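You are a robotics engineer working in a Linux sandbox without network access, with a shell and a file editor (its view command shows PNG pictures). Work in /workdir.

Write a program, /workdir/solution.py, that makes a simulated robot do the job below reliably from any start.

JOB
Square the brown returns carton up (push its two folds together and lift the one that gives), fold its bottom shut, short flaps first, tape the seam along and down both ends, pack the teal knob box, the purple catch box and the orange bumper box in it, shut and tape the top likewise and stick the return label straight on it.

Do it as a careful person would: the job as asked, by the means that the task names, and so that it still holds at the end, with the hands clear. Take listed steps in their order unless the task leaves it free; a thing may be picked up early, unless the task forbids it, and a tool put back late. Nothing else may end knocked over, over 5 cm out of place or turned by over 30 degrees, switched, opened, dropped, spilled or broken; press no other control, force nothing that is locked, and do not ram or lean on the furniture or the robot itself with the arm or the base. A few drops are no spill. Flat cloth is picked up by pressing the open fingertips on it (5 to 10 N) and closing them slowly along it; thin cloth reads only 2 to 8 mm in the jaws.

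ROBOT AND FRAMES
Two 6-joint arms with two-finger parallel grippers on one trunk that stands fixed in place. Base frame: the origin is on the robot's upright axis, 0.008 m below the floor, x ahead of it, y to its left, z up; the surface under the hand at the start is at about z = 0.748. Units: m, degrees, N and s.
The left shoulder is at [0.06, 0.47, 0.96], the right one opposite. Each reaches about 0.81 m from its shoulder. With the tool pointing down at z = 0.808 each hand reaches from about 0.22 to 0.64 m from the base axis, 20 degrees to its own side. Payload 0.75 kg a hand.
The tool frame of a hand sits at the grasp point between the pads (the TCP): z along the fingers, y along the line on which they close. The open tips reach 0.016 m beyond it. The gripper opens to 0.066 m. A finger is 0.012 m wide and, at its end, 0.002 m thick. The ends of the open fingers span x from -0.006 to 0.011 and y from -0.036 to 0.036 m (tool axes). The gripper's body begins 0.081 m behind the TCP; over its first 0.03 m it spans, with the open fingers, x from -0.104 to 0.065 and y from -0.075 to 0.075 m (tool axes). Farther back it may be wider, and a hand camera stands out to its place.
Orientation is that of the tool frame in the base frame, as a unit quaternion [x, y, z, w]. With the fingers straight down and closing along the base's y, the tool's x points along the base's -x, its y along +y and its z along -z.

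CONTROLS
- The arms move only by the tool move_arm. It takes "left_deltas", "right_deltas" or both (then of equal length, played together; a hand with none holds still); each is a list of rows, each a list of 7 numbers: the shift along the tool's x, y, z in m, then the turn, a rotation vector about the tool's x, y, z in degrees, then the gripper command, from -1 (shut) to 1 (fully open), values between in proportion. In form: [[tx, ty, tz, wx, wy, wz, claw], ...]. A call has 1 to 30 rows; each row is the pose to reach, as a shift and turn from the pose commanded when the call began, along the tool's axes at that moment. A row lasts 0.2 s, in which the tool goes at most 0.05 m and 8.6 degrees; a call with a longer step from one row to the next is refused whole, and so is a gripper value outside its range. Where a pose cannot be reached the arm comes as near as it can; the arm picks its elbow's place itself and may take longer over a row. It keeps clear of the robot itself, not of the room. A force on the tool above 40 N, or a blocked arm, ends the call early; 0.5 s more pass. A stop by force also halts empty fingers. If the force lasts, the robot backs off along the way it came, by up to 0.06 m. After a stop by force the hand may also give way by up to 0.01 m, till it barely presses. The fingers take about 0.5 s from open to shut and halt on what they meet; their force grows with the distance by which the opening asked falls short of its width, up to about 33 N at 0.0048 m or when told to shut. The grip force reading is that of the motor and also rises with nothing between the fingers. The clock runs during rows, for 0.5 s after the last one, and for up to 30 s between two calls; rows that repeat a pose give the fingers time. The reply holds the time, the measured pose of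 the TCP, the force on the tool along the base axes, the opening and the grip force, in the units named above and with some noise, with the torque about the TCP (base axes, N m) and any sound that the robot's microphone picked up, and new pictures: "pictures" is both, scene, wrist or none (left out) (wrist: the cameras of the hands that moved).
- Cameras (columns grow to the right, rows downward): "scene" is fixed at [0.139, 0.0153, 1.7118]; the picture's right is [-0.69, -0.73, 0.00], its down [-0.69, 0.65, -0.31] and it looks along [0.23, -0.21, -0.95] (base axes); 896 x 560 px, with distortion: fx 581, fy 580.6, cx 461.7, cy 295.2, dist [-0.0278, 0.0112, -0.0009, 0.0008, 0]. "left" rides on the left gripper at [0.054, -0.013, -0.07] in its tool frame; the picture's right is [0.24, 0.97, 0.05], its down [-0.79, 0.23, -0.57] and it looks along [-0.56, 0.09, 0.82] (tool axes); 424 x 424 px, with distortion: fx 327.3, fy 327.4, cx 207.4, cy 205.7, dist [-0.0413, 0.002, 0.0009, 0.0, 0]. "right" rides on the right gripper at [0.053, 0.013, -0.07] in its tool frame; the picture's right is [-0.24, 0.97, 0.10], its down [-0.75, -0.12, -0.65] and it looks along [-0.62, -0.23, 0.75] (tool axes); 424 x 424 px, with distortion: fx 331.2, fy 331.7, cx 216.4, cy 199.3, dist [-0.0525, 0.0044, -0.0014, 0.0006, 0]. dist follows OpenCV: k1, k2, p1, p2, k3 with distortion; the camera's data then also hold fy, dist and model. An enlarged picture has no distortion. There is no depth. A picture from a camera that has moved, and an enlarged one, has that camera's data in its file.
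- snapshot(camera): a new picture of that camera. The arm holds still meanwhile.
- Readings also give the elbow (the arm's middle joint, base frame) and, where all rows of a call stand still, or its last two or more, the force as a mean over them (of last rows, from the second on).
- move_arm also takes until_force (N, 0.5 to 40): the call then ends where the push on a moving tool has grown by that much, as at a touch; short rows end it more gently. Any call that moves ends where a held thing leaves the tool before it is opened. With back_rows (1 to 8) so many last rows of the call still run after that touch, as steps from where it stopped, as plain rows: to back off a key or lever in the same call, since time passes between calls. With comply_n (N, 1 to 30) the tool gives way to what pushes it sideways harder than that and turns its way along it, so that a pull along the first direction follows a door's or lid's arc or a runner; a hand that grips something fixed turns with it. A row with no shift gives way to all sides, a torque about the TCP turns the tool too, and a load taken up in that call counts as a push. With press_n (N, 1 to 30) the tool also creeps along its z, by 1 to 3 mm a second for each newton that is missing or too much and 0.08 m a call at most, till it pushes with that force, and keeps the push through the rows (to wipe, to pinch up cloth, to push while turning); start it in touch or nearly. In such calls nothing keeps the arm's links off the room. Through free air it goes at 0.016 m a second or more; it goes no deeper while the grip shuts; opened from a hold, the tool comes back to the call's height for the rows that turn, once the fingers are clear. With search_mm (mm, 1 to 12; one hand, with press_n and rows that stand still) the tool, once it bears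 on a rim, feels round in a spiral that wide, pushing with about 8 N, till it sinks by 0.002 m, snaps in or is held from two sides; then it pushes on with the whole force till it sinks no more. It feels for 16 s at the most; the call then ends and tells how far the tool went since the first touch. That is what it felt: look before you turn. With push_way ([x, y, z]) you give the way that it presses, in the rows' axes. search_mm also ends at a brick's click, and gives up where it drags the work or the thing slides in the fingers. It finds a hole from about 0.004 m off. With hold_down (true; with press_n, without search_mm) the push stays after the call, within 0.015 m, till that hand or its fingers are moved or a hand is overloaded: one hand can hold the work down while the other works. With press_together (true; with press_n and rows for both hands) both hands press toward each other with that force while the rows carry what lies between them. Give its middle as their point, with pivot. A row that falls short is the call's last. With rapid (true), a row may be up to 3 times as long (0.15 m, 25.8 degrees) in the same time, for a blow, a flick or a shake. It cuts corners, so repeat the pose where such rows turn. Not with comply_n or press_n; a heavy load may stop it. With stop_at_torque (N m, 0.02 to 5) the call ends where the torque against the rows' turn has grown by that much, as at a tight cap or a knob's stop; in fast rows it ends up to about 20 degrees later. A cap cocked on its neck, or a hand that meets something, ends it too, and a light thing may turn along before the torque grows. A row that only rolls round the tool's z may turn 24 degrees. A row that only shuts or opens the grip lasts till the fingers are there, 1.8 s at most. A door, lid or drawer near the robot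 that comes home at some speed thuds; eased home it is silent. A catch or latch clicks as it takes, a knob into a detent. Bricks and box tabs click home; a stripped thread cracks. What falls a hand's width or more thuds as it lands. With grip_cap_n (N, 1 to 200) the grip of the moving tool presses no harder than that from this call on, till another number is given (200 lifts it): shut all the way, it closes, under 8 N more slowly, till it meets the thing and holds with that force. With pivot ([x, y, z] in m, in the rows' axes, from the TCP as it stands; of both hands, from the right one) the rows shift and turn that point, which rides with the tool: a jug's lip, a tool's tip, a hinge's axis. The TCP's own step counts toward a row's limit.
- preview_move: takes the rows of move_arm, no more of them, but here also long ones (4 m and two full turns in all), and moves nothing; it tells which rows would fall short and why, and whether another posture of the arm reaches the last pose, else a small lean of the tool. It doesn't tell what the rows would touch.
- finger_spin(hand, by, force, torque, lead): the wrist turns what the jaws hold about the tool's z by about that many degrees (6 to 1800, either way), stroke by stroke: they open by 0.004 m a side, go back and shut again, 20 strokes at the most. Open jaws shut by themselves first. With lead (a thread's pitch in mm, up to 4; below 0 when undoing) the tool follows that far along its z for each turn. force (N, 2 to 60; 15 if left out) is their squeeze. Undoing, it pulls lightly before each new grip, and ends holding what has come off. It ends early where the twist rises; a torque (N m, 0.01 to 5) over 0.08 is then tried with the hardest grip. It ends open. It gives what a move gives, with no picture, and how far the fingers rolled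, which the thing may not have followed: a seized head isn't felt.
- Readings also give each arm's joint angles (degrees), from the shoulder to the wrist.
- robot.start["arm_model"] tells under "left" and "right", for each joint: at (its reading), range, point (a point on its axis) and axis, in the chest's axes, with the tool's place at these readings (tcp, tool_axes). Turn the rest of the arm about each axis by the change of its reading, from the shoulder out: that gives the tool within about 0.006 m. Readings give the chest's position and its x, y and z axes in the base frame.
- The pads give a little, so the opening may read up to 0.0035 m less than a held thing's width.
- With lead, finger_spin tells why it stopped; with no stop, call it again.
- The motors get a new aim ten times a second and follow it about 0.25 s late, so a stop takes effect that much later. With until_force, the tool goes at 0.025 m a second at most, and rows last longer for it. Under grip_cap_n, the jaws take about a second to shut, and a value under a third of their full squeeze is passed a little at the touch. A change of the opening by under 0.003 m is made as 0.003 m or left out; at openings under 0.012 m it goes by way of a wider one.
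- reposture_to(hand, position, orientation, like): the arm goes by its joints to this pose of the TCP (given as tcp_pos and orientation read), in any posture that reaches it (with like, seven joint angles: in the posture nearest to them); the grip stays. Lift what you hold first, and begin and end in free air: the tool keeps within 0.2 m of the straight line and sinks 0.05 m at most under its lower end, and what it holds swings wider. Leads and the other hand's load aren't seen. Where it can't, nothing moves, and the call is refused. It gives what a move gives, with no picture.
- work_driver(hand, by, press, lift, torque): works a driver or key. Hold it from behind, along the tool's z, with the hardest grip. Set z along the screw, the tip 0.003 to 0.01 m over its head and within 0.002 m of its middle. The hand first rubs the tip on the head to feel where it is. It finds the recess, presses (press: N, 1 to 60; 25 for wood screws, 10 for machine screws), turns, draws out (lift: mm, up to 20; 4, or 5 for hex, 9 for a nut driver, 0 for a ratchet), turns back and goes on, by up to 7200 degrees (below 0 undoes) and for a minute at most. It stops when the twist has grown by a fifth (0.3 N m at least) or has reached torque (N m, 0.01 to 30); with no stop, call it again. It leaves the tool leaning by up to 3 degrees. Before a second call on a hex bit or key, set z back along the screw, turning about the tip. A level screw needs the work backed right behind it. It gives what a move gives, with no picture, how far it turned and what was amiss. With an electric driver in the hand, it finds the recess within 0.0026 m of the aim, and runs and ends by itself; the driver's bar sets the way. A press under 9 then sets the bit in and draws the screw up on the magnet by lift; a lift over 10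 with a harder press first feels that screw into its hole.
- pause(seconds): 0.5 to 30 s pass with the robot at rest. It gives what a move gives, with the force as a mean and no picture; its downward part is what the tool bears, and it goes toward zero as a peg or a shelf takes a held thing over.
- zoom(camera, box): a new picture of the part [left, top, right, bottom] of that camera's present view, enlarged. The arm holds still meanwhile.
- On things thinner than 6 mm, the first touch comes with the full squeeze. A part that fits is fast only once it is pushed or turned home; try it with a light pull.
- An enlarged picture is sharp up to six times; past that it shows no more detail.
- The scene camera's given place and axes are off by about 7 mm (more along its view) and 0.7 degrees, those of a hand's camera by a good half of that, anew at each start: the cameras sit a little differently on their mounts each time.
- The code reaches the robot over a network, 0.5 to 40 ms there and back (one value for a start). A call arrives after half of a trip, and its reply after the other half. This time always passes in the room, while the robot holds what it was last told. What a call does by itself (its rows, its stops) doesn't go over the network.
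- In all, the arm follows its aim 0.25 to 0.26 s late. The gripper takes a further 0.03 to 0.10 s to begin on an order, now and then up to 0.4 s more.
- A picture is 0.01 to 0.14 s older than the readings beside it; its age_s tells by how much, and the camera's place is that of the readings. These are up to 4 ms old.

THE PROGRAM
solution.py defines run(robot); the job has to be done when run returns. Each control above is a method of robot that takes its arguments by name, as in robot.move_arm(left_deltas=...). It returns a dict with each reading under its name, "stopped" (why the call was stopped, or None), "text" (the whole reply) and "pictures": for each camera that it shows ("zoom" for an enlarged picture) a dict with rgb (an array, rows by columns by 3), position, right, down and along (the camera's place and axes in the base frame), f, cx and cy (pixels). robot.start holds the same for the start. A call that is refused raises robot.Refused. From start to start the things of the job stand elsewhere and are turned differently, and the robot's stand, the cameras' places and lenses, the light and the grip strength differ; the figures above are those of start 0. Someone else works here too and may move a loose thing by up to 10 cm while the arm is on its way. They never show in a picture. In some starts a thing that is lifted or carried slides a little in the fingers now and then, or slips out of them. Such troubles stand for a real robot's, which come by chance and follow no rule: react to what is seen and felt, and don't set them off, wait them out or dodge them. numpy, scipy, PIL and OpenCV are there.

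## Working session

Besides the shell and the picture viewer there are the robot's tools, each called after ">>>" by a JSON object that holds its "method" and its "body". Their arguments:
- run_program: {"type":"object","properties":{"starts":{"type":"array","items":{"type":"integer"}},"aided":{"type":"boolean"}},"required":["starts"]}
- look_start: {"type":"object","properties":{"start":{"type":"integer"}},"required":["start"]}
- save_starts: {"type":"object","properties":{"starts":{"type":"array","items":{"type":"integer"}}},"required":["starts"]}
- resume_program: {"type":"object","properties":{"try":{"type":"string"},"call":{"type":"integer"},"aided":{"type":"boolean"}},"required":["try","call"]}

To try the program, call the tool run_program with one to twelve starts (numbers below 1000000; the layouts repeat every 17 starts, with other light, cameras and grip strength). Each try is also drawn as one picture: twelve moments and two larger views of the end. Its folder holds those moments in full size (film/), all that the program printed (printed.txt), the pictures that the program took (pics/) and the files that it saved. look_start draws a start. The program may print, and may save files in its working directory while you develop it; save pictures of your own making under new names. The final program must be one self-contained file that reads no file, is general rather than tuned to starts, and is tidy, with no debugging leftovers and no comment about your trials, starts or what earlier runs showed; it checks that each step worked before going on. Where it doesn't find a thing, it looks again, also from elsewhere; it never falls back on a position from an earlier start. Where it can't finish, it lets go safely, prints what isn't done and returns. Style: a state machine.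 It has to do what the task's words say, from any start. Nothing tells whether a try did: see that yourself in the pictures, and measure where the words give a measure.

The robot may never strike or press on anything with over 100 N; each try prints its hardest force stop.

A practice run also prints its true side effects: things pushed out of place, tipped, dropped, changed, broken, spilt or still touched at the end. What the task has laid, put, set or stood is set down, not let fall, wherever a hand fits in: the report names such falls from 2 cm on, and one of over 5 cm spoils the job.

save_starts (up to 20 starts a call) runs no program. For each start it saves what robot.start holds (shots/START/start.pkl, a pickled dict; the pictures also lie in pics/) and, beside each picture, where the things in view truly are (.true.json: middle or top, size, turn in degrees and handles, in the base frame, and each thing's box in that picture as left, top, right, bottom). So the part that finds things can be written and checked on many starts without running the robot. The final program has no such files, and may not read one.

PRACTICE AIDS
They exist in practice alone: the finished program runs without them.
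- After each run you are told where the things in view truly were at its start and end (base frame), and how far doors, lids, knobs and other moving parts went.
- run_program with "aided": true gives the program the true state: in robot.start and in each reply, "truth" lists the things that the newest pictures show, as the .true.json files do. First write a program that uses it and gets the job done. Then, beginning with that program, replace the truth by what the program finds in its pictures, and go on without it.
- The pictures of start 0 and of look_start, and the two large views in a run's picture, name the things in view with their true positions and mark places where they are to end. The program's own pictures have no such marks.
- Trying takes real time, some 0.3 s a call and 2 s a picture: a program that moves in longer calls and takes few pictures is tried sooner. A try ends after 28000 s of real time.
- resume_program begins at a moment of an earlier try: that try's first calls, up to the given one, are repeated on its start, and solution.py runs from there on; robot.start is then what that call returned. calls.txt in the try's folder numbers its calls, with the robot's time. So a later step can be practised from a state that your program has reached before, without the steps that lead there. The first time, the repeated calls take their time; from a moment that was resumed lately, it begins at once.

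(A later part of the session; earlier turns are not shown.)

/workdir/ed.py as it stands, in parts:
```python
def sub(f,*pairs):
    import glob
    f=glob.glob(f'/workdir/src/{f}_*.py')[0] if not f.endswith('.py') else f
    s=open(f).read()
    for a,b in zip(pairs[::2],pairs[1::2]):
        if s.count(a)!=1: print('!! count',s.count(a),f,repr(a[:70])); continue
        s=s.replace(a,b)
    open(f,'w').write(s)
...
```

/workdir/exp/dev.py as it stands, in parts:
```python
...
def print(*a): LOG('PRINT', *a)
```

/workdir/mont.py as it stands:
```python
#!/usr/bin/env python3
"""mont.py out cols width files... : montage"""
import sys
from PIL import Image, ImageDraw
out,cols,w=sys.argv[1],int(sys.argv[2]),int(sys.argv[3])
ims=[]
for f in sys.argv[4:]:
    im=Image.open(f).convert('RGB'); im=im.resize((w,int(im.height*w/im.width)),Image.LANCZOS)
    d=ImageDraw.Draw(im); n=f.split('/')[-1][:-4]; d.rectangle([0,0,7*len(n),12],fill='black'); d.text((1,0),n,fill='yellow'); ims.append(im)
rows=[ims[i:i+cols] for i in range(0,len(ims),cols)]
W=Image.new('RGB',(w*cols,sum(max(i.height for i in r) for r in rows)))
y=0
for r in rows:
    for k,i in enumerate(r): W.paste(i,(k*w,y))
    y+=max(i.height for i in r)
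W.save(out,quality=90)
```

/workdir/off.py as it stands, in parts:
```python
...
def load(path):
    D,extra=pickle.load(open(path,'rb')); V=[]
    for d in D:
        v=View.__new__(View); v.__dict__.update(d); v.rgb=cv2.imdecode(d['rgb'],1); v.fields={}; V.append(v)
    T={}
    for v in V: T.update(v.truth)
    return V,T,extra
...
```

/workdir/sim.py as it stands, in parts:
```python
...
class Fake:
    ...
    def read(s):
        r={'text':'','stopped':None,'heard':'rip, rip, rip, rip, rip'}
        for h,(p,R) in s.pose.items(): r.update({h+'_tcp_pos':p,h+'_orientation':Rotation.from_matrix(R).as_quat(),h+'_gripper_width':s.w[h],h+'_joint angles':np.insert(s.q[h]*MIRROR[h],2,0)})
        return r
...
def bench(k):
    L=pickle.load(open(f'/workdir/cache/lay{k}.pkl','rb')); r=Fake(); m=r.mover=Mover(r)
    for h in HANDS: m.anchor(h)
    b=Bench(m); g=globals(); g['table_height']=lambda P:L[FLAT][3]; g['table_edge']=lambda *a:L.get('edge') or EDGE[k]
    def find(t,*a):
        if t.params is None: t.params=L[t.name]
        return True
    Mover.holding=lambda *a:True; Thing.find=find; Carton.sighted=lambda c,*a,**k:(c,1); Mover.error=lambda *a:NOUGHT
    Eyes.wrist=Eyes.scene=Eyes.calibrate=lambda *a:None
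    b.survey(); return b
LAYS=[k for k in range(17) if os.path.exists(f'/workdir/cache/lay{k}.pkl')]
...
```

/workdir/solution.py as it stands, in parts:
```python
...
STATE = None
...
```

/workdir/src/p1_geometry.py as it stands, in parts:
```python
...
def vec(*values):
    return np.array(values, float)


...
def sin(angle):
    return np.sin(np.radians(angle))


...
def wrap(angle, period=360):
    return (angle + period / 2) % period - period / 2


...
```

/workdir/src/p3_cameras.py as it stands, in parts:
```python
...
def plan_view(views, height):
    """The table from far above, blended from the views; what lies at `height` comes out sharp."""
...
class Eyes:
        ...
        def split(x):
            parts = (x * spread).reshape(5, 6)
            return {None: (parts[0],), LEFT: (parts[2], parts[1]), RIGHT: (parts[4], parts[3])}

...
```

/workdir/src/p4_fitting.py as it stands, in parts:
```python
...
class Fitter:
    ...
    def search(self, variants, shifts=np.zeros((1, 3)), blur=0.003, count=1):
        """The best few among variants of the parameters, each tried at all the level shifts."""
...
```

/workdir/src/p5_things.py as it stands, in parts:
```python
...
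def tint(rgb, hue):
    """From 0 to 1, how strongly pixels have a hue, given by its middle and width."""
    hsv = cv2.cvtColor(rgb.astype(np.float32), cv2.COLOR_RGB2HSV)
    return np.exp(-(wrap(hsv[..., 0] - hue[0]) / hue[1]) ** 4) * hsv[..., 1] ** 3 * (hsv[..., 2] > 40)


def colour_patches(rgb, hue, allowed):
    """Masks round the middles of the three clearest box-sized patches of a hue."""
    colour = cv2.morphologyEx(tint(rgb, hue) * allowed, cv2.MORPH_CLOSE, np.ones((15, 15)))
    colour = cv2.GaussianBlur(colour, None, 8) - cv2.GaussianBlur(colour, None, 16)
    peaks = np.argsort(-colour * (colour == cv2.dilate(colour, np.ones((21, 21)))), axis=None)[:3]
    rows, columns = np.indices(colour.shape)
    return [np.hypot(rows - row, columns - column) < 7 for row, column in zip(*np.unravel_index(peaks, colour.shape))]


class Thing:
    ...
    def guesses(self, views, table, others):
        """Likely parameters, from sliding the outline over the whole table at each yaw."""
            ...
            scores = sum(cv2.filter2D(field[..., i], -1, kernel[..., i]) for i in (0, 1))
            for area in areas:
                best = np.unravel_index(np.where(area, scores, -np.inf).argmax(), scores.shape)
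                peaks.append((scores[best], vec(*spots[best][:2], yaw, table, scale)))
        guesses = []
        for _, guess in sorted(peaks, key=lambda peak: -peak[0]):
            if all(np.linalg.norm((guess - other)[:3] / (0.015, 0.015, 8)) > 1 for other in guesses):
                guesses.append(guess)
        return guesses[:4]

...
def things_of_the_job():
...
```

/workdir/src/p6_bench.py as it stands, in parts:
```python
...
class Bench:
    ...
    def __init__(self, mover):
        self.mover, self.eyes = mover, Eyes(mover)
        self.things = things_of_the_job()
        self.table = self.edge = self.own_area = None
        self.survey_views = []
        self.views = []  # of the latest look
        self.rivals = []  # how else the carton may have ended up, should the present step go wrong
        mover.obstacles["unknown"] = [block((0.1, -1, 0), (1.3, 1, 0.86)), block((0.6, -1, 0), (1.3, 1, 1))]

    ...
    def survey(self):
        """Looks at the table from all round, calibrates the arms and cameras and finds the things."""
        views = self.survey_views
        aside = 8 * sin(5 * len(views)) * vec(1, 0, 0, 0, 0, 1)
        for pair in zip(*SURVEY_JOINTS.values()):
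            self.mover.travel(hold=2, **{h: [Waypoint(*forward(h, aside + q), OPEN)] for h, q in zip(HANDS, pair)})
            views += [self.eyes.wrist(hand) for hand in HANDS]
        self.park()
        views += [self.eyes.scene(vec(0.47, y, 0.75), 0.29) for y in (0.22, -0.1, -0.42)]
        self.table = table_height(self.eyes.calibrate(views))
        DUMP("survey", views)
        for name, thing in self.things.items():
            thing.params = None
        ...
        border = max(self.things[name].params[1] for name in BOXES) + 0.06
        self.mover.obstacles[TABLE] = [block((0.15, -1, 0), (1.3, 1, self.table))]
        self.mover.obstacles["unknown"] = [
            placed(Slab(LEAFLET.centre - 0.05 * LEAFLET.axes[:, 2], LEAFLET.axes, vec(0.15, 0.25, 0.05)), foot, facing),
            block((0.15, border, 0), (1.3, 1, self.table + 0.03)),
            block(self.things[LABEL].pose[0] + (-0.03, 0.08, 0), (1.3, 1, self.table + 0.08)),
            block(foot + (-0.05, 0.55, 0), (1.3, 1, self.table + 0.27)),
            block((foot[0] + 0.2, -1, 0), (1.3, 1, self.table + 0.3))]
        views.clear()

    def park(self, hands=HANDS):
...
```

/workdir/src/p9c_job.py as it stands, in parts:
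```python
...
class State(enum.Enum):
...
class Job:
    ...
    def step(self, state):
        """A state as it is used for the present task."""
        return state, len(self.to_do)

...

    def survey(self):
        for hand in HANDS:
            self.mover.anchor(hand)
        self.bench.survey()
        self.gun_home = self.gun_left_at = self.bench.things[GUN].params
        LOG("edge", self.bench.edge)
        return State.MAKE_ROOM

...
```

```bash
cd /workdir && cat PIC PP; python3 mont.py v/a.jpg 4 400 $(./PIC 092_247 61 63 65 98 100 102 104 107)
```

```text
#!/usr/bin/env python3
# PIC run call... : paths of the pictures taken by these calls
import sys,glob
r=glob.glob('/workdir/runs/'+sys.argv[1].replace('_','_start'))[0]
pics=[p for p in sorted(glob.glob(r+'/pics/*.png'),key=lambda p:int(p.split('/')[-1].split('_')[0])) if '/000_' not in p]
calls=[int(l.split()[0]) for l in open(r+'/calls.txt') if l.split()[3] in('snapshot','zoom')]
print(*[pics[calls.index(int(c))] for c in sys.argv[2:]])
#!/usr/bin/env python3
# PP glob: pop attempts: real force estimate (right), readings, outcome
exec(open('/workdir/off.py').read())
import re,json
for d in sorted(glob.glob('runs/'+sys.argv[1])):
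    if not os.path.exists(d+'/kp.txt'): continue
    K={}
    for l in open(d+'/kp.txt'):
        h,qc,qr,f,mo,n=json.loads(l); K[h,n]=(np.array(qc),np.array(qr),np.array(f))
    L=open(d+'/log.txt').read().split('==== STATE ')
    for part in L:
        if not part.startswith('OPEN_UP') or ' miss ' not in part: continue
        tail=part[part.rindex(' miss '):]; o=[]
        for m in list(re.finditer(r'\[(\d+) \d+\] T \[.*?LW=(\d+).* t(\d+)',tail))[:int(sys.argv[2]) if len(sys.argv)>2 else 2]:
            n=int(m[1])-1; n0=n0 if o else n; qc,qr,f=K[RIGHT,n]; p=forward(RIGHT,qr)[0]-SHOULDER[RIGHT]
            o.append(f"P{np.radians(qc[0]-qr[0]-0.13)*70/p[0]:.0f} f{np.linalg.norm(K[LEFT,n][2]):.0f}/{np.linalg.norm(f):.0f} LW{m[2]}"+(f" t{m[3]}" if m[3]!='0' else ''))
        if o: print(d[5:].replace('start',''),f"r{p[0]:.2f} pitch{math.degrees(math.asin(-forward(RIGHT,K[RIGHT,n0][1])[1][2,2])):.0f}/{math.degrees(math.asin(-forward(LEFT,K[LEFT,n0][1])[1][2,2])):.0f} {K[LEFT,n0][2].round().astype(int)}",*o,sep='; ')
```

View /workdir/v/a.jpg

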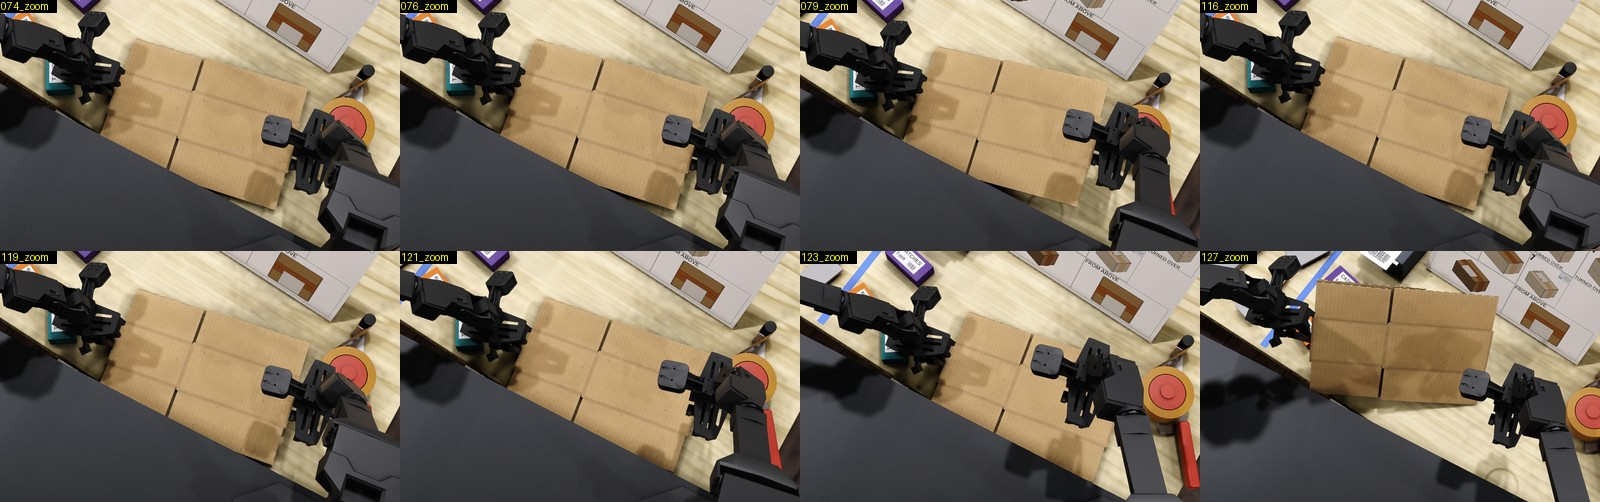

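```bash
cd /workdir && ./PP '089*' 3; ./PP '090*' 3;  ./PP '091*' 3; ./PP '092*' 3
```

```text
089_204; r0.35 pitch60/64 [-9 25 19]; P21 f33/26 LW4; P21 f31/23 LW8; P9 f9/13 LW31
089_209; r0.31 pitch59/45 [ 1 12 12]; P20 f17/23 LW3; P18 f18/21 LW8; P9 f10/12 LW17 t5
089_209; r0.34 pitch64/52 [-7 17 12]; P18 f22/21 LW29; P18 f23/22 LW29; P6 f11/9 LW32
089_210; r0.23 pitch76/60 [-9 26 19]; P22 f33/23 LW2; P22 f23/21 LW7; P15 f11/15 LW14 t6
089_211; r0.41 pitch79/61 [-14  23  20]; P18 f34/17 LW2; P18 f31/20 LW6; P8 f12/8 LW30
089_215; r0.35 pitch79/62 [-5 14 15]; P16 f21/18 LW2; P16 f20/17 LW6; P10 f10/11 LW13 t7
089_216; r0.34 pitch68/52 [-8 20 19]; P20 f29/23 LW3; P20 f22/23 LW7; P7 f9/8 LW30
089_220; r0.31 pitch70/60 [-7 18 18]; P18 f27/22 LW3; P17 f24/18 LW6; P11 f12/11 LW15 t6
090_209; r0.31 pitch58/45 [ 7  5 10]; P21 f13/20 LW3; P19 f12/21 LW8; P8 f8/12 LW18 t5
090_211; r0.41 pitch79/56 [-8 15 17]; P18 f24/19 LW2; P18 f24/20 LW6; P9 f10/9 LW30
090_215; r0.33 pitch79/62 [-5 15 16]; P17 f22/21 LW2; P16 f19/17 LW6; P10 f10/11 LW11 t7
090_216; r0.34 pitch68/52 [-8 21 19]; P21 f30/24 LW2; P20 f26/21 LW7; P7 f11/8 LW31
090_220; r0.31 pitch70/60 [-7 16 15]; P18 f23/20 LW2; P18 f26/18 LW6; P11 f10/11 LW15 t6
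090_231; r0.34 pitch61/52 [ 9  5 12]; P16 f16/19 LW3; P15 f15/17 LW7; P9 f12/11 LW13 t6
090_234; r0.35 pitch59/61 [-11  21  17]; P19 f29/22 LW2; P19 f27/20 LW7; P7 f14/9 LW31
090_236; r0.26 pitch76/63 [-1 11 16]; P6 f20/11 LW2 t2
090_236; r0.25 pitch77/62 [-7 21 17]; P22 f28/23 LW2; P21 f23/21 LW6; P7 f12/8 LW29
091_204; r0.35 pitch60/63 [-7 17 18]; P21 f26/28 LW3; P21 f24/23 LW8; P9 f11/11 LW31
091_211; r0.41 pitch79/56 [-10  18  20]; P18 f28/17 LW2; P18 f24/19 LW6; P8 f11/8 LW30
091_220; r0.31 pitch70/60 [-12  22  19]; P18 f31/19 LW2; P18 f27/17 LW7; P11 f13/11 LW15 t6
091_236; r0.27 pitch77/63 [-3 16 18]; P20 f24/21 LW2; P21 f20/21 LW6; P8 f12/9 LW30
092_209; r0.31 pitch59/45 [ 0 14 12]; P20 f19/19 LW3; P19 f12/21 LW8; P9 f8/13 LW18 t5
092_211; r0.41 pitch79/56 [-9 17 18]; P18 f26/18 LW2; P18 f23/20 LW6; P8 f9/8 LW30
092_215; r0.34 pitch79/61 [-6 16 18]; P18 f25/19 LW2; P18 f23/17 LW6; P11 f11/12 LW14 t6
092_220; r0.31 pitch70/60 [-6 18 17]; P19 f26/21 LW2; P18 f20/19 LW7; P6 f10/9 LW30
092_234; r0.35 pitch59/61 [-9 19 17]; P19 f27/20 LW3; P19 f26/19 LW7; P7 f12/8 LW30
092_236; r0.27 pitch77/62 [-6 20 18]; P21 f27/24 LW2; P21 f18/23 LW2 t2; P7 f11/9 LW30
092_239; r0.36 pitch77/61 [-16  25  16]; P17 f34/18 LW2; P17 f21/19 LW6; P7 f10/9 LW31
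092_241; r0.36 pitch77/63 [-9 21 22]; P19 f32/19 LW2; P19 f28/19 LW5; P9 f10/10 LW31
092_242; r0.37 pitch75/62 [-11  24  22]; P20 f35/21 LW2; P20 f32/19 LW7; P8 f13/9 LW31
092_246; r0.36 pitch79/62 [-8 14 14]; P18 f22/20 LW2; P-1 f19/7 LW2; P-0 f10/6 LW2
092_246; r0.37 pitch79/63 [-10  16  17]; P17 f25/20 LW2; P17 f24/16 LW7; P6 f14/8 LW31
092_247; r0.26 pitch77/65 [-10  29  22]; P17 f38/19 LW2; P17 f29/17 LW6; P13 f11/14 LW2 t11
092_247; r0.25 pitch77/64 [-9 24 21]; P17 f33/18 LW2; P16 f29/16 LW2 t2; P-1 f6/7 LW2
```

```bash
cd /workdir && python3 - <<'E'
import json,re,glob
for d,rng in (('runs/092_start247',range(50,118)),('runs/092_start236',range(40,100))):
    print(d,[(r[0],round(r[3]*1000,1)) for r in map(json.loads,open(d+'/readings.txt')) if r[0] in rng])
for d in sorted(glob.glob('runs/092*')):
    for part in open(d+'/log.txt').read().split('==== STATE '):
        if part.startswith('OPEN_UP') and ' miss ' in part:
            L=part.split('\n'); i=max(k for k,l in enumerate(L) if ' miss ' in l)
            print(d[-3:],*[re.sub(r'.* T (\S+) (\S+) .*LW=(\d+).*\[\S+ (\S+), .* t(\d+)',r'\1\2 LW\3 \4 t\5;',l) for l in L[i-1:] if ' T ' in l])
E
```

```text
runs/092_start247 [(50, 0.0), (52, 0.0), (54, 0.0), (56, 0.0), (58, 0.0), (60, 0.0), (62, 0.0), (64, 0.0), (67, 0.0), (68, 0.0), (69, 0.0), (70, 0.0), (71, 0.0), (72, 0.0), (73, 0.0), (74, 66.0), (78, 66.0), (79, 66.0), (82, 66.0), (83, 0.0), (87, 0.0), (89, 0.0), (91, 0.0), (93, 0.0), (95, 0.0), (97, 0.0), (99, 0.0), (101, 0.0), (103, 0.0), (105, 0.0), (106, 0.0), (108, 0.0), (109, 0.0), (111, 0.0), (112, 0.0), (113, 0.0), (115, 0.0), (116, 0.0), (117, 0.0)]
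runs/092_start236 [(40, 66.0), (41, 66.0), (42, 66.0), (45, 66.0), (46, 0.0), (50, 0.0), (52, 0.0), (54, 0.0), (56, 0.0), (58, 0.0), (60, 0.0), (62, 0.0), (63, 0.0), (65, 0.0), (66, 0.0), (68, 0.0), (69, 0.0), (70, 0.0), (72, 0.0), (73, 0.0), (74, 0.0), (75, 66.0), (79, 66.0), (80, 66.0), (83, 66.0), (84, 66.0), (85, 66.0), (86, 66.0), (87, 66.0), (88, 66.0), (89, 66.0), (90, 66.0), (94, 66.0), (95, 66.0), (98, 66.0), (99, 66.0)]
209 [0,3,-3][-1,5,-1] LW2 -0.255 t0; [10,8,-4][-10,8,2] LW3 -0.249 t0; [10,8,-4][-8,9,6] LW8 -0.249 t0; [10,8,-3][-7,7,0] LW18 -0.247 t5; [5,6,-3][-3,5,-1] LW77 -0.249 t0;
211 [-1,2,-1][-4,5,-2] LW2 -0.094 t0; [-1,2,-1][-7,-1,-2] LW2 -0.094 t0; [-1,2,-1][-6,-1,1] LW6 -0.094 t0; [0,1,-1][-5,6,1] LW30 -0.094 t0; [0,-1,-1][-6,9,1] LW83 -0.095 t1;
215 [-3,4,-2][-3,6,-1] LW2 -0.107 t0; [-1,3,-2][-7,2,-1] LW2 -0.105 t0; [-1,3,-2][-7,2,-1] LW6 -0.105 t0; [-1,2,-2][-2,0,-1] LW14 -0.104 t6; [-2,1,-2][-1,1,-1] LW78 -0.106 t0;
220 [-3,1,0][-1,5,0] LW2 -0.127 t0; [-1,1,0][-8,4,0] LW2 -0.124 t0; [-1,0,0][-7,4,2] LW7 -0.124 t0; [-1,-1,0][-6,8,0] LW30 -0.125 t0; [-1,-2,0][1,0,-1] LW78 -0.126 t1;
234 [0,2,0][-3,6,0] LW2 -0.126 t0; [2,3,0][-10,3,2] LW3 -0.124 t0; [3,3,0][-8,4,3] LW7 -0.124 t0; [2,2,0][-5,9,1] LW30 -0.125 t0; [2,0,0][1,0,0] LW78 -0.127 t0;
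236 [1,0,1][-2,4,0] LW2 -0.208 t0; [2,-1,2][-10,2,0] LW2 -0.207 t0; [2,-1,2][-9,2,2] LW2 -0.207 t2; [2,-1,1][-4,5,1] LW30 -0.207 t0; [1,1,1][-1,0,1] LW78 -0.206 t0;
239 [-1,2,0][-4,4,-2] LW2 -0.157 t0; [1,2,0][-7,2,-2] LW2 -0.156 t0; [1,2,0][-6,3,0] LW6 -0.155 t0; [1,1,0][-3,6,0] LW31 -0.156 t0; [1,0,0][2,-4,-2] LW78 -0.157 t0;
241 [-1,2,1][-3,4,0] LW2 -0.081 t0; [-1,1,1][-7,0,-1] LW2 -0.079 t0; [-1,0,1][-8,0,-1] LW5 -0.079 t0; [0,-1,1][-4,5,1] LW31 -0.079 t0; [0,-2,1][0,-2,0] LW79 -0.079 t0;
242 [-3,3,0][-4,5,0] LW2 -0.03 t0; [-2,2,0][-6,1,-2] LW2 -0.024 t0; [-1,1,0][-3,2,1] LW7 -0.024 t0; [-1,0,0][-6,7,0] LW31 -0.026 t0; [-1,-2,0][-1,1,-2] LW78 -0.024 t0;
246 [-2,3,-2][-4,6,-2] LW2 -0.036 t0; [-1,3,-2][-1,4,-1] LW2 -0.033 t0; [-1,1,-1][-21,44,3] LW2 -0.035 t0; [-1,-1,-1][-12,26,0] LW2 -0.036 t0; [93 163] T | LW=2 [0.397, -0.036, 0.751] y-81.0 t0
246 [-1,3,-2][-4,5,-2] LW2 -0.033 t0; [-1,3,-2][-1,6,1] LW2 -0.028 t0; [-1,3,-2][-1,6,2] LW7 -0.028 t0; [-1,1,-2][-5,11,1] LW31 -0.028 t0; [0,0,-2][-1,1,-2] LW78 -0.03 t0;
247 [1,4,0][-4,4,-1] LW2 -0.145 t0; [1,3,0][-12,4,0] LW2 -0.14 t0; [2,2,0][-13,3,0] LW6 -0.141 t0; [2,2,0][-3,-2,-1] LW2 -0.139 t11; |LB=2 LW2 -0.139 t11;
247 [-2,2,0][-2,4,-1] LW2 -0.144 t0; [-2,2,0][-12,4,-1] LW2 -0.139 t0; [-2,2,0][-11,4,0] LW2 -0.14 t2; [-1,-1,0][-9,13,0] LW2 -0.142 t0; [-1,-2,0][-5,6,1] LW2 -0.141 t0;
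```

```bash
cd /workdir && rm -f runs/092_start252/state_{065,071,101,107,137,143,173}.pkl runs/092_start252/look_1*; cat off.py; cat src/p4_fitting.py; python3 ed.py plan_view
```

```text
import glob,pickle,types,os,sys,time
for _f in sorted(glob.glob('/workdir/src/p[0-9]*.py')): exec(compile(open(_f).read(),_f,'exec'))
np.set_printoptions(precision=3,suppress=True,linewidth=200)
def LOG(*a): pass
def load(path):
    D,extra=pickle.load(open(path,'rb')); V=[]
    for d in D:
        v=View.__new__(View); v.__dict__.update(d); v.rgb=cv2.imdecode(d['rgb'],1); v.fields={}; V.append(v)
    T={}
    for v in V: T.update(v.truth)
    return V,T,extra
def fake(V):
    m=Mover(types.SimpleNamespace(start=None))
    for a in m.arms.values(): a.q=np.zeros(6)
    e=Eyes.__new__(Eyes); e.mover=m; e.mount=np.zeros(6); e.overview=V[-1]; return m,e
def true_table(T):
    o=[T[k]['centre'][2]-d for k,d in(('c',.00175),('c back wall',.0108),('return label',.0751)) if k in T]+[T[k]['foot_top_z'][0] for k in T if 'box' in k]
    return np.mean(o)
def draw(v,outs,size=450,pad=20,others=()):
    P=np.vstack([trace(v,o,others)[1] for o in outs]+[np.zeros((0,2))])
    if len(P)<3: return np.zeros((size,size,3),np.uint8)
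    c=(P.min(0)+P.max(0))/2; k=size/(np.ptp(P,axis=0).max()+2*pad); M=np.array([[k,0,size/2-k*c[0]],[0,k,size/2-k*c[1]]]); im=cv2.warpAffine(v.rgb[...,::-1],M,(size,size),flags=cv2.INTER_CUBIC)
    for p in P: cv2.circle(im,tuple(np.round((M@[*p,1])*4).astype(int)),5,(255,60,0),-1,cv2.LINE_AA,2)
    return im
def sheet(ims,cols,name='/workdir/v/a.jpg'):
    ims=ims+[ims[0]*0]*(-len(ims)%cols); cv2.imwrite(name,np.vstack([np.hstack(ims[i:i+cols]) for i in range(0,len(ims),cols)]))
def best_views(V,o,n): return sorted(V,key=lambda v:-v.sees(o.points).mean()**2*pixels_per_metre(v,o))[:n]
def SPOT(*a): pass
# ---------------------------------------------------------------- fitting outlines to pictures

# Points along a thing's edges, the edges' directions there, and the slabs that may hide them.
Outline = namedtuple("Outline", "points tangents slabs")


@functools.cache
def cube_edges(counts):
    rows = [(np.roll(((2 * i + 1) / count - 1, a, b), axis), np.roll(X, axis))
            for axis, count in enumerate(counts) for i in range(count) for a in (-1, 1) for b in (-1, 1)]
    return tuple(map(np.array, zip(*rows)))


def slab_outline(slab, counts):
    """A slab's edges, with `counts` points on each one that runs along its three axes."""
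    points, tangents = cube_edges(counts)
    return Outline(slab.centre + points * slab.half @ slab.axes.T, tangents @ slab.axes.T, [slab])


def line_outline(start, end, count):
    points = start + np.outer((np.arange(count) + 0.5) / count, end - start)
    return Outline(points, np.tile(unit(end - start), (count, 1)), [])


def sheet_outline(slab, counts):
    """The four edges of a thin slab's upper face."""
    corners = [slab.centre + slab.axes @ (slab.half * (a, b, 1)) for a, b in ((1, 1), (-1, 1), (-1, -1), (1, -1))]
    return assemble([line_outline(corners[i - 1], corners[i], counts[1 - i % 2]) for i in range(4)] + [solid(slab)])


def solid(slab):
    return Outline(np.zeros((0, 3)), np.zeros((0, 3)), [slab])


def ring_outline(centre, radius, count):
    spokes = turn(2, np.arange(count) * 360 / count)
    return Outline(centre + radius * spokes[..., 0], spokes[..., 1], [])


def placed(slab, origin, axes):
    return Slab(origin + axes @ slab.centre, axes @ slab.axes, slab.half)


def assemble(parts, origin=np.zeros(3), axes=np.eye(3)):
    """Joins outlines that are given in a thing's own frame and sets them in the base frame."""
    points, tangents, slabs = zip(*parts)
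    return Outline(origin + np.vstack(points) @ axes.T, np.vstack(tangents) @ axes.T,
                   [placed(slab, origin, axes) for slab in itertools.chain(*slabs)])


def edge_field(view, blur):
    """For each pixel, how clearly an edge runs through it, as a vector at twice its angle."""
    blur = round(blur)
    if blur and blur not in view.fields:
        view.fields[blur] = cv2.GaussianBlur(edge_field(view, 0), None, blur)
    elif blur not in view.fields:
        tone = cv2.GaussianBlur(np.log(view.rgb.astype(np.float32) + 25), None, 0.8)
        tone = tone @ np.float32([(0.33, 1.1, -0.8), (0.34, 0, 1.6), (0.33, -1.1, -0.8)])
        tone[..., 1:] = cv2.GaussianBlur(tone[..., 1:], None, 0.8)
        dx, dy = (cv2.Sobel(tone, -1, *order, scale=1 / 8) for order in ((1, 0), (0, 1)))
        xx, yy, xy = (cv2.GaussianBlur(v.sum(2), None, 0.5) for v in (dx * dx, dy * dy, dx * dy))
        around = cv2.dilate(xx + yy, np.ones((5, 5))) + 4 * np.quantile(xx + yy, 0.4) + 2e-4
        view.fields[0] = np.dstack([yy - xx, -2 * xy]) / around[..., None].astype(np.float32)
    return view.fields[blur]


def trace(view, outline, others):
    """The part of an outline that a view shows: which points, their pixels and their directions there."""
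    end_on = abs((unit(outline.points - view.place) * outline.tangents).sum(1)) > 0.95
    seen = view.sees(outline.points, [*outline.slabs, *others]) & ~end_on
    pixels = view.project(outline.points[seen])
    return seen, pixels, unit(view.project(outline.points[seen] + 0.001 * outline.tangents[seen]) - pixels + 1e-9)


def agreement(field, pixels, ways):
    """How well the edges at pixels (tries by points) run along the points' directions."""
    values = cv2.remap(field, pixels.astype(np.float32), None, cv2.INTER_LINEAR)
    return values[..., 0] * (ways[:, 0] ** 2 - ways[:, 1] ** 2) + values[..., 1] * 2 * ways[:, 0] * ways[:, 1]


def pixels_per_metre(view, outline):
    return view.focal[0] / np.linalg.norm(outline.points.mean(0) - view.place)


class Fitter:
    """Fits a model, which turns parameters (x, y, yaw and more) into an outline, to some views."""

    def __init__(self, model, views, others=()):
        self.model, self.views, self.others = model, views, others

    def traces(self, outline):
        traces = [(view, *trace(view, outline, self.others)) for view in self.views]
        return [t for t in traces if t[1].sum() > 3]

    def support(self, params):
        """The mean agreement of the visible edge points, lowered where few are visible."""
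        outline = self.model(params)
        scores = [agreement(edge_field(view, 0), pixels[None], ways)[0]
                  for view, _, pixels, ways in self.traces(outline)]
        return sum(map(np.sum, scores)) / (sum(map(len, scores)) + 0.05 * len(outline.points))

    def doubt(self, params):
        """How much more support another fit may get by chance."""
        return 0.6 / math.sqrt(1 + sum(seen.sum() for _, seen, _, _ in self.traces(self.model(params))))

    def search(self, variants, shifts=np.zeros((1, 3)), blur=0.003, count=1):
        """The best few among variants of the parameters, each tried at all the level shifts."""
        scores = np.zeros((len(variants), len(shifts)))
        for score, params in zip(scores, variants):
            outline = self.model(params)
            for view, seen, _, ways in self.traces(outline):
                scale = pixels_per_metre(view, outline)
                thin = slice(None, None, 1 + len(ways) * len(shifts) // 100000)
                pixels = view.project(outline.points[seen][thin] + shifts[:, None])
                score += agreement(edge_field(view, blur * scale), pixels, ways[thin]).mean(1) * len(ways) * scale ** 0.5
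        best = []
        for flat in np.argsort(-scores, axis=None)[:3000]:
            variant, shift = divmod(flat, len(shifts))
            params = np.r_[variants[variant][:2] + shifts[shift, :2], variants[variant][2:]]
            if all(np.linalg.norm((params - other)[:3] / (0.015, 0.015, 10)) > 1 for other in best):
                best.append(params)
                if len(best) == count:
                    break
        return best

    def refine(self, params, leeway, reaches=(0.004, 0.003, 0.002, 0.0015, 0.001, 0.001)):
        """Draws the outline onto the nearest edges; `leeway` is how far each parameter may be off."""
        free = np.diag(leeway)[leeway > 0]
        change = np.zeros(len(free))
        for reach in reaches:
            outline = self.model(params + change @ free)
            nudged = np.array([self.model(params + change @ free + 0.01 * step).points for step in free])
            stiffness, pull = np.eye(len(free)), -change
            for view, seen, pixels, ways in self.traces(outline):
                normals = ways[:, ::-1] * (-1, 1)
                width = max(reach * pixels_per_metre(view, outline), 1.2)
                offsets = np.linspace(-2.5, 2.5, 31)[:, None]
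                profile = agreement(edge_field(view, 0), pixels + width * offsets[..., None] * normals, ways)
                weights = np.maximum(profile, 0) ** 3 * np.exp(-offsets ** 2 / 2)
                total = weights.sum(0) + 1e-6
                clarity = weights.max(0) / (weights.max(0) + 0.05) / 3
                rates = ((view.project(nudged[:, seen]) - pixels) * normals).sum(2) / (0.01 * width)
                stiffness += rates * clarity @ rates.T
                pull = pull + rates * clarity @ (1.4 * (weights * offsets).sum(0) / total)
            change += np.linalg.solve(stiffness, pull)
        return params + change @ free

    def locate(self, guesses, leeway, radius, turns=(0,), step=0.004, count=1):
        """The best fit within a radius of some guesses, tried at the given changes of yaw."""
        span = math.ceil(radius / step) * step
        shifts = level_grid((-span, -span), (span + 1e-6,) * 2, 0, step).reshape(-1, 3)
        variants = [guess + by * np.eye(len(guess))[2] for guess in guesses for by in turns]
        return max((self.refine(start, leeway) for start in self.search(variants, shifts, 0.4 * step, count)),
                   key=self.support)


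def plan_view(views, height):
    """The table from far above, blended from the views; what lies at `height` comes out sharp."""
    step, far = 0.006, 100.0
    grid = level_grid(PLAN_LOW, PLAN_HIGH, height, step)
    total, weights = 0, 1e-3
    for view in views:
        rays = view.place - grid
        detail = view.focal[0] * rays[..., 2] / (rays ** 2).sum(2)
        inside = cv2.blur(cv2.erode(view.sees(grid).astype(np.float32), np.ones((7, 7))), (7, 7))
        pixels, weight = (cv2.resize(coarse, None, fx=4, fy=4) for coarse in (view.project(grid), inside * detail))
        total, weights = total + sample(view.rgb, pixels) * weight[..., None], weights + weight[..., None]
    return View(dict(rgb=total / weights, f=4 * far / step, cx=1.5, cy=1.5, position=(*PLAN_LOW, height + far),
                     right=Y, down=X, along=-Z))
```

```bash
cd /workdir && cat > /tmp/a.py <<'E'
exec(open('off.py').read())
V,T,_=load('runs/092_start252/look_028_survey.pkl')
p=plan_view(V,0.746+0.03)
t=tint(p.rgb[::2,::2],(27,18))
a=p.rgb[::2,::2].astype(np.uint8)[...,::-1]
b=np.dstack([np.clip(t*400,0,255).astype(np.uint8)]*3)
cv2.imwrite('v/a.jpg',cv2.resize(np.vstack([a,b]),None,fx=2,fy=2))
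E
python3 - < /tmp/a.py
```

```text
(no output)
```

View /workdir/v/a.jpg

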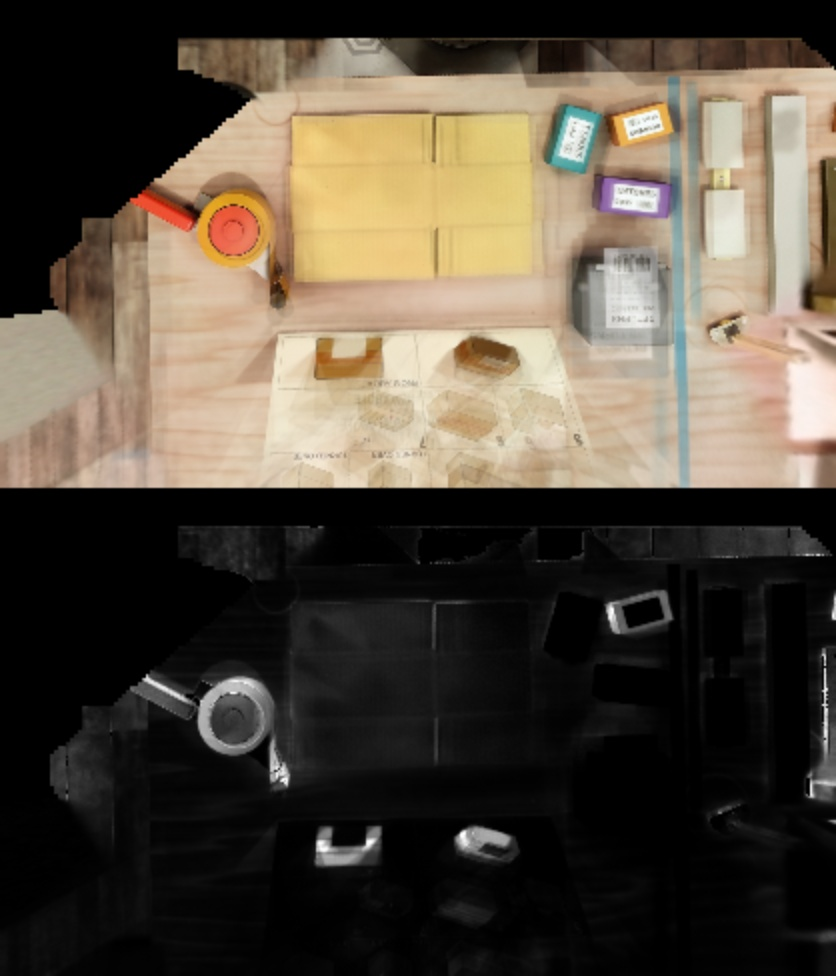

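```bash
cd /workdir && cat > _e.py <<'E'
from ed import *
sub('p5','of the three clearest','of the clearest','axis=None)[:3]','axis=None)[:8]','return guesses[:4]','return guesses[:max(len(areas), 4)]')
sub('p6','''        views = self.survey_views
        aside = 8 * sin(5 * len(views)) * vec(1, 0, 0, 0, 0, 1)
''','''        views = self.views = self.views[-17:]
        aside = 8 * sin(80 * attempt) * vec(1, 0, 0, 0, 0, 1)
''','''    def survey(self):
        """Looks at the table from all round, calibrates the arms and cameras and finds the things."""
''','''    def survey(self, attempt):
        """Looks at the table from all round, calibrates the arms and cameras and finds the things.

        Each further attempt adds views from other places to those of the last one.
        """
''','''        self.survey_views = []
''','','''        views.clear()
''','')
sub('p9c','self.bench.survey()','self.bench.survey(self.setbacks[self.step(State.SURVEY)])')
E
sed -i 's/b.survey(); return b/b.survey(0); return b/' sim.py; grep -n "survey" dry.py; ./B DONE; cat > /tmp/a.py <<'E'
exec(open('off.py').read())
seen=set()
for f in sorted(glob.glob('runs/09[02]*/look_02*_survey.pkl')+glob.glob('runs/08[0-9]*/look_02*_survey.pkl')):
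    k=f.split('start')[1].split('/')[0]
    if k in seen: continue
    seen.add(k)
    V,T,_=load(f); txt=open(os.path.dirname(f)+'/log.txt').read(); th=things_of_the_job(); others=[]; o=[]
    for n,t in th.items():
        p=np.array(re.search('find '+n+r' \((.*?)\)',txt)[1].split(),float)
        if t.hue and n in T:
            t0=time.time(); G=t.guesses(V,p[3],others)
            r=[i for i,g in enumerate(G) if np.linalg.norm(g[:2]-T[n]['centre'][:2])<0.015 and abs(wrap(g[2]-T[n]['yaw'],180))<10]
            s=t.find(V,p[3],others); o.append(f"{n[0]}{r[:1]} {s:.2f} {np.linalg.norm(t.params[:2]-T[n]['centre'][:2])*1000:.0f}")
        else: t.params=p
        others+=t.slabs
    print(k,*o,round(time.time()-t0,1),end=' | ',flush=True)
E
timeout 570 python3 - < /tmp/a.py
```

```text
built
0 t[0] 0.72 1 p[0] 0.77 1 o[0] 0.69 0 2.8 | 10 t[0] 0.78 4 p[0] 0.76 6 o[0] 0.74 5 2.7 | 13 t[0] 0.71 0 p[0] 0.78 0 o[0] 0.62 1 2.6 | 14 t[0] 0.72 4 p[0] 0.76 3 o[0] 0.67 3 2.8 | 7 t[0] 0.79 4 p[0] 0.79 5 o[0] 0.69 5 3.1 | 8 t[0] 0.77 2 p[0] 0.76 2 o[0] 0.68 2 3.0 | 15 t[0] 0.72 4 p[0] 0.76 5 o[0] 0.68 3 3.1 | 3 t[0] 0.67 3 p[0] 0.68 3 o[0] 0.62 5 3.0 | 5 t[0] 0.73 2 p[0] 0.75 5 o[0] 0.61 3 3.1 | 1 t[0] 0.70 3 p[0] 0.66 2 o[0] 0.68 3 3.1 | 11 t[0] 0.74 3 p[0] 0.73 3 o[0] 0.65 4 3.2 | 2 t[0] 0.72 3 p[0] 0.70 3 o[0] 0.73 2 3.1 | 4 t[0] 0.74 4 p[0] 0.73 5 o[0] 0.71 4 3.0 | 6 t[0] 0.67 5 p[0] 0.76 5 o[0] 0.72 5 3.1 | 9 t[0] 0.73 5 p[0] 0.73 7 o[0] 0.70 6 3.1 | 204 t[0] 0.77 2 p[0] 0.76 2 o[0] 0.71 1 3.1 | 209 t[0] 0.61 2 p[0] 0.67 5 o[0] 0.56 4 3.0 | 210 t[0] 0.72 5 p[0] 0.77 5 o[0] 0.73 4 3.1 | 211 t[0] 0.75 4 p[0] 0.77 4 o[0] 0.64 5 3.1 | 215 t[0] 0.71 2 p[0] 0.77 3 o[0] 0.62 4 3.0 | 216 t[0] 0.70 5 p[0] 0.73 5 o[0] 0.67 5 3.0 | 220 t[0] 0.70 4 p[0] 0.74 4 o[0] 0.66 4 3.0 | 231 t[0] 0.77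 3 p[0] 0.76 4 o[0] 0.70 4 3.0 | 234 t[0] 0.72 1 p[0] 0.79 1 o[0] 0.70 1 3.1 | 236 t[0] 0.73 4 p[0] 0.74 6 o[0] 0.70 4 3.1 | 239 t[0] 0.72 4 p[0] 0.68 3 o[0] 0.66 4 3.0 | 241 t[0] 0.67 2 p[0] 0.68 3 o[0] 0.63 4 2.7 | 242 t[0] 0.78 4 p[0] 0.75 5 o[0] 0.72 4 2.8 | 246 t[0] 0.75 2 p[0] 0.76 3 o[0] 0.74 2 2.7 | 247 t[0] 0.69 5 p[0] 0.73 7 o[0] 0.71 6 2.7 | 252 t[0] 0.65 3 p[0] 0.71 3 o[0] 0.61 2 2.7 | 
```

```bash
cd /workdir && cat src/p9b_label.py; W=150 ./F 234 670 721
```

```text
# ---------------------------------------------------------------- the label

LABEL_GRIP = vec(-0.046, 0.026, 0)  # from its middle: the corner that overhangs the feeder
LABEL_ASIDE = 0.025  # from the seam to its middle, once it is stuck on
LABEL_APPROACH = -50  # the fingers' azimuth from its length
LABEL_IN_HAND = aim(LABEL_APPROACH, 0, 90).T
LABEL_SLOPE = 16  # at which it hangs from level fingers
LABEL_HOVER = 0.085


def label_outline(params):
    """The label: x, y, yaw and z of the corner that is gripped, its slope along the fingers and its far end's droop."""
    strips = LABEL_HALF[0] / 3 * turn(1, params[5] * (1 - np.linspace(1, 0, 6) ** 3))[..., 0]
    spine, side = np.cumsum([-LABEL_HALF[0] * X - LABEL_GRIP, *strips], axis=0), LABEL_HALF[1] * Y
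    ends = [line_outline(end - side, end + side, 8) for end in spine[::6]]
    sides = [line_outline(start + by, end + by, 2) for start, end in zip(spine, spine[1:]) for by in (-side, side)]
    corner, axes = pose_of(params)
    return assemble(ends + sides, corner, axes @ to_matrix(params[4] * heading(LABEL_APPROACH + 90)))


LABEL_POINTS = label_outline(vec(0, 0, 0, 0, LABEL_SLOPE, 15)).points[::3] @ LABEL_IN_HAND.T
HELD_LABEL = Cargo(LABEL, 0, 0, np.c_[LABEL_POINTS, np.zeros(len(LABEL_POINTS))], upside=LABEL_IN_HAND[:, 2])


def sighted_label(bench, hanging):
    """The label's parameters in the latest views, if they show it hanging over its place on the carton, or lying there."""
    carton = bench.things[CARTON]
    x, y, z = label_hold(carton, LABEL_HOVER * hanging + 0.002).place
    fitter = Fitter(label_outline, bench.views)
    free = vec(1, 1, 1, *[hanging] * 3)
    fit = fitter.locate([vec(x, y, carton.yaw, z, slope * hanging, 5 * hanging) for slope in (10, LABEL_SLOPE, 22)],
                        vec(0.01, 0.01, 4, 0.004, 8, 6) * free, 0.021, range(-24, 25, 3), 0.003, 2)
    LOG("label", fit - (x, y, carton.yaw, z, 0, 0), fitter.support(fit))
    return fit if fitter.support(fit) > 0.3 else None


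def label_hold(carton, up):
    """The left hand with the label over its place."""
    return Waypoint(carton.top(*(LABEL_GRIP + (0, LABEL_ASIDE, up))), carton.axes @ LABEL_IN_HAND.T, SHUT)


def label_path(bench, swing, pitch):
    """The left fingers slide over the label's free corner, lift it off the feeder and bring it over the carton."""
    origin, axes = bench.things[LABEL].pose
    grip = Waypoint(origin + axes @ LABEL_GRIP + LABEL_HEIGHT * Z, axes @ aim(LABEL_APPROACH + swing, pitch, 90), -0.2)
    back, over = -0.03 * axes @ heading(LABEL_APPROACH + swing), label_hold(bench.things[CARTON], LABEL_HOVER)
    return [moved(grip, 1.5 * back + 0.08 * Z), moved(grip, back), grip,
            moved(grip, 0.125 * Z - 0.03 * axes[:, 0])._replace(claw=SHUT), over._replace(axes=turn(2, swing) @ over.axes)]


def take_label(bench):
    mover = bench.mover
    path = bench.approach(LABEL, lambda: {LEFT: easiest(
        (label_path(bench, swing, pitch) for pitch in (25, 32) for swing in (0, -10, 10)),
        lambda path: mover.ease(LEFT, path, (LABEL, "unknown")))[0]})[LEFT]
    mover.go(0.05, 2, left=path[:3])
    mover.grip(LEFT, SHUT, 3, grip_cap_n=200)
    mover.go(0.035, left=path[3:4])
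    mover.arms[LEFT].cargo = HELD_LABEL
    TRACE(mover, bench, True, mover.arms[LEFT].pose[0])
    mover.go(0.08, left=path[4:])


def stick_label(bench):
    """The left hand lays the label on the carton, and lets go while the right fingertips hold its far end down."""
    mover = bench.mover
    mover.travel(left=[label_hold(bench.things[CARTON], LABEL_HOVER)])
    for aside in (-30, 0, -55):
        bench.watch(bench.things[CARTON].top(), [RIGHT], aside)
        carton = bench.look(CARTON, [RIGHT])
        if (hanging := sighted_label(bench, True)) is not None:
            break
        mover.travel(left=[label_hold(carton, LABEL_HOVER)])
    else:
        mover.arms[LEFT].cargo = EMPTY
        raise Setback("the label is not in the fingers")
    held, turned = mover.arms[LEFT].waypoint, turn(2, carton.yaw - hanging[2])
    low = Waypoint(label_hold(carton, 0.022).place + turned @ (held.place - pose_of(hanging)[0]) * (1, 1, 0), turned @ held.axes, SHUT)
    press = Waypoint(carton.top(0.038, LABEL_ASIDE - 0.01, 0.004), aim(carton.yaw + 110, 50), -0.4, -5 * Z)
    mover.travel(right=[moved(press, 0.08 * Z - 0.08 * carton.across)])
    mover.go(0.04, 2, left=[moved(low, 0.06 * Z), low])
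    TRACE(mover, bench, True, carton.top())
    mover.go(0.05, 2, right=[moved(press, 0.03 * Z), moved(press, 0.005 * Z), press])
    TRACE(mover, bench, True, carton.top())
    mover.grip(LEFT, -0.5)
    mover.arms[LEFT].cargo = EMPTY
    mover.shift(0.04, left=-0.04 * low.axes[:, 2])
    mover.shift(left=0.08 * Z + 0.08 * carton.across)
    mover.shift(0.05, right=0.04 * Z)


def label_on_carton(bench):
    """Looks where the label lies on the carton."""
    for aside in (0, -20, 20):
        bench.watch(bench.things[CARTON].top(), aside=aside)
        bench.look(CARTON)
        if (params := sighted_label(bench, False)) is not None:
            return params
    raise Setback("the label is not on the carton")


def rub_label(bench):
    """Presses the label down from end to end; returns by how many degrees it is askew."""
    corner, axes = pose_of(label_on_carton(bench))
    path = []
    for along in np.linspace(5, -5, 6) / 6 * LABEL_HALF[0]:
        hand = axes @ aim(0, 90)
        press = Waypoint(corner + axes @ (along * X - LABEL_GRIP) - hand @ PAD_MIDDLE, hand, 0.4, -7 * Z)
        path += [moved(press, 0.012 * Z), moved(press, NOUGHT), press, press, press, moved(press, 0.012 * Z)]
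    path = [moved(path[0], 0.04 * Z), *path, moved(path[-1], 0.04 * Z)]
    bench.mover.travel(right=path)
    bench.mover.go(0.05, right=path)
    return wrap(label_on_carton(bench)[2] - bench.things[CARTON].yaw)


670 find tape gun (.493 -.489 50 .737 1.000) .48 | [.492 -.489 .767] 49
670 == CHECK_TAPE
675 carton (.421 -.163 -38 .737 89 93 91 85 91) .359 | BT=91 FT=90 LB=90 LT=95 LW=90 RT=95 [.468 -.102 .79] y-38
675 bare [3] [1.46 1.41 .4 .71 .63 .7 .83 .93 1.09 1.09 1.21 1.18 1.28 .18 .25]
680 carton (.421 -.163 -38 .737 89 93 91 85 91) .351 | BT=91 FT=90 LB=90 LT=95 LW=90 RT=95 [.468 -.102 .79] y-38
680 bare [3] [1.44 1.4 .41 .71 .62 .69 .83 .95 1.09 1.09 1.21 1.23 1.28 .18 .25]
685 carton (.421 -.163 -39 .737 91 93 91 85 91) .342 | BT=91 FT=90 LB=90 LT=95 LW=90 RT=95 [.468 -.102 .79] y-38
685 bare [] [1.46 1.42 .41 .71 .62 .69 .84 .96 1.08 1.12 1.21 1.22 1.37 .89 .85]
685 == TAKE_LABEL
689 find return label (.610 .075 4 .737 1.000) .57 | [.609 .075 .813] -86
693 T [-1,-3,1] [0,0,-1] | FB=90 FT=90 LT=95 LW=90 RT=95 [.468 -.102 .79] y-38
694 == STICK_LABEL
698 carton (.421 -.164 -38 .737 91 93 91 85 91) .324 | BB=90 BT=91 FB=90 FT=90 LB=90 LT=95 LW=90 RT=95 [.468 -.102 .79] y-38
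698 label (.000 -.001 .221 .003 16 4) .653
701 T [-5,-4,4] [2,1,6] | BB=90 BT=91 FB=90 FT=90 LB=90 LT=95 LW=90 RT=95 [.468 -.102 .79] y-38
703 T [-5,-4,4] [-1,2,3] | BB=90 BT=91 FB=90 FT=90 LB=90 LT=95 LW=90 RT=95 [.468 -.102 .79] y-38
707 == RUB_LABEL
711 carton (.422 -.165 -38 .737 89 93 91 85 91) .347 | BT=91 FT=90 LB=90 LT=95 LW=90 RT=95 [.469 -.104 .79] y-38
711 label (.001 .019 -7 0 0 0) .675
720 carton (.423 -.165 -38 .737 90 93 91 85 91) .338 | BB=90 BT=91 FB=90 FT=90 LB=90 LT=95 LW=90 RT=95 [.469 -.104 .79] y-38
720 label (.001 .020 -7 0 0 0) .704
720 == WITHDRAW
721 == DONE
721 TODO ['return label']
```

```bash
cd /workdir && python3 - <<'E'
import subprocess,cv2,numpy as np
ims=[]
for r,calls in (('092_234',(701,703,709)),('092_215',None),('092_246',None)):
    if calls is None:
        L=open('runs/'+r.replace('_','_start')+'/log.txt').read().split('STICK_LABEL')[1].split('\n')
        t=[int(l[1:].split()[0]) for l in L if '] T ' in l]; calls=(t[0],t[1],t[1]+6)
    for p in subprocess.check_output(['./PIC',r,*map(str,calls)]).decode().split():
        im=cv2.imread(p); h,w=im.shape[:2]; ims.append(cv2.resize(im[h//2-h*3//10:h//2+h*3//10,w//2-h*4//10:w//2+h*4//10],(480,360)))
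cv2.imwrite('v/a.jpg',np.vstack([np.hstack(ims[i:i+3]) for i in (0,3,6)]))
E
```

```text
Traceback (most recent call last):
  File "/workdir/./PIC", line 7, in <module>
    print(*[pics[calls.index(int(c))] for c in sys.argv[2:]])
                 ~~~~~~~~~~~^^^^^^^^
ValueError: 843 is not in list
Traceback (most recent call last):
  File "<stdin>", line 7, in <module>
subprocess.CalledProcessError: Command '['./PIC', '092_246', '835', '837', '843']' returned non-zero exit status 1.
```

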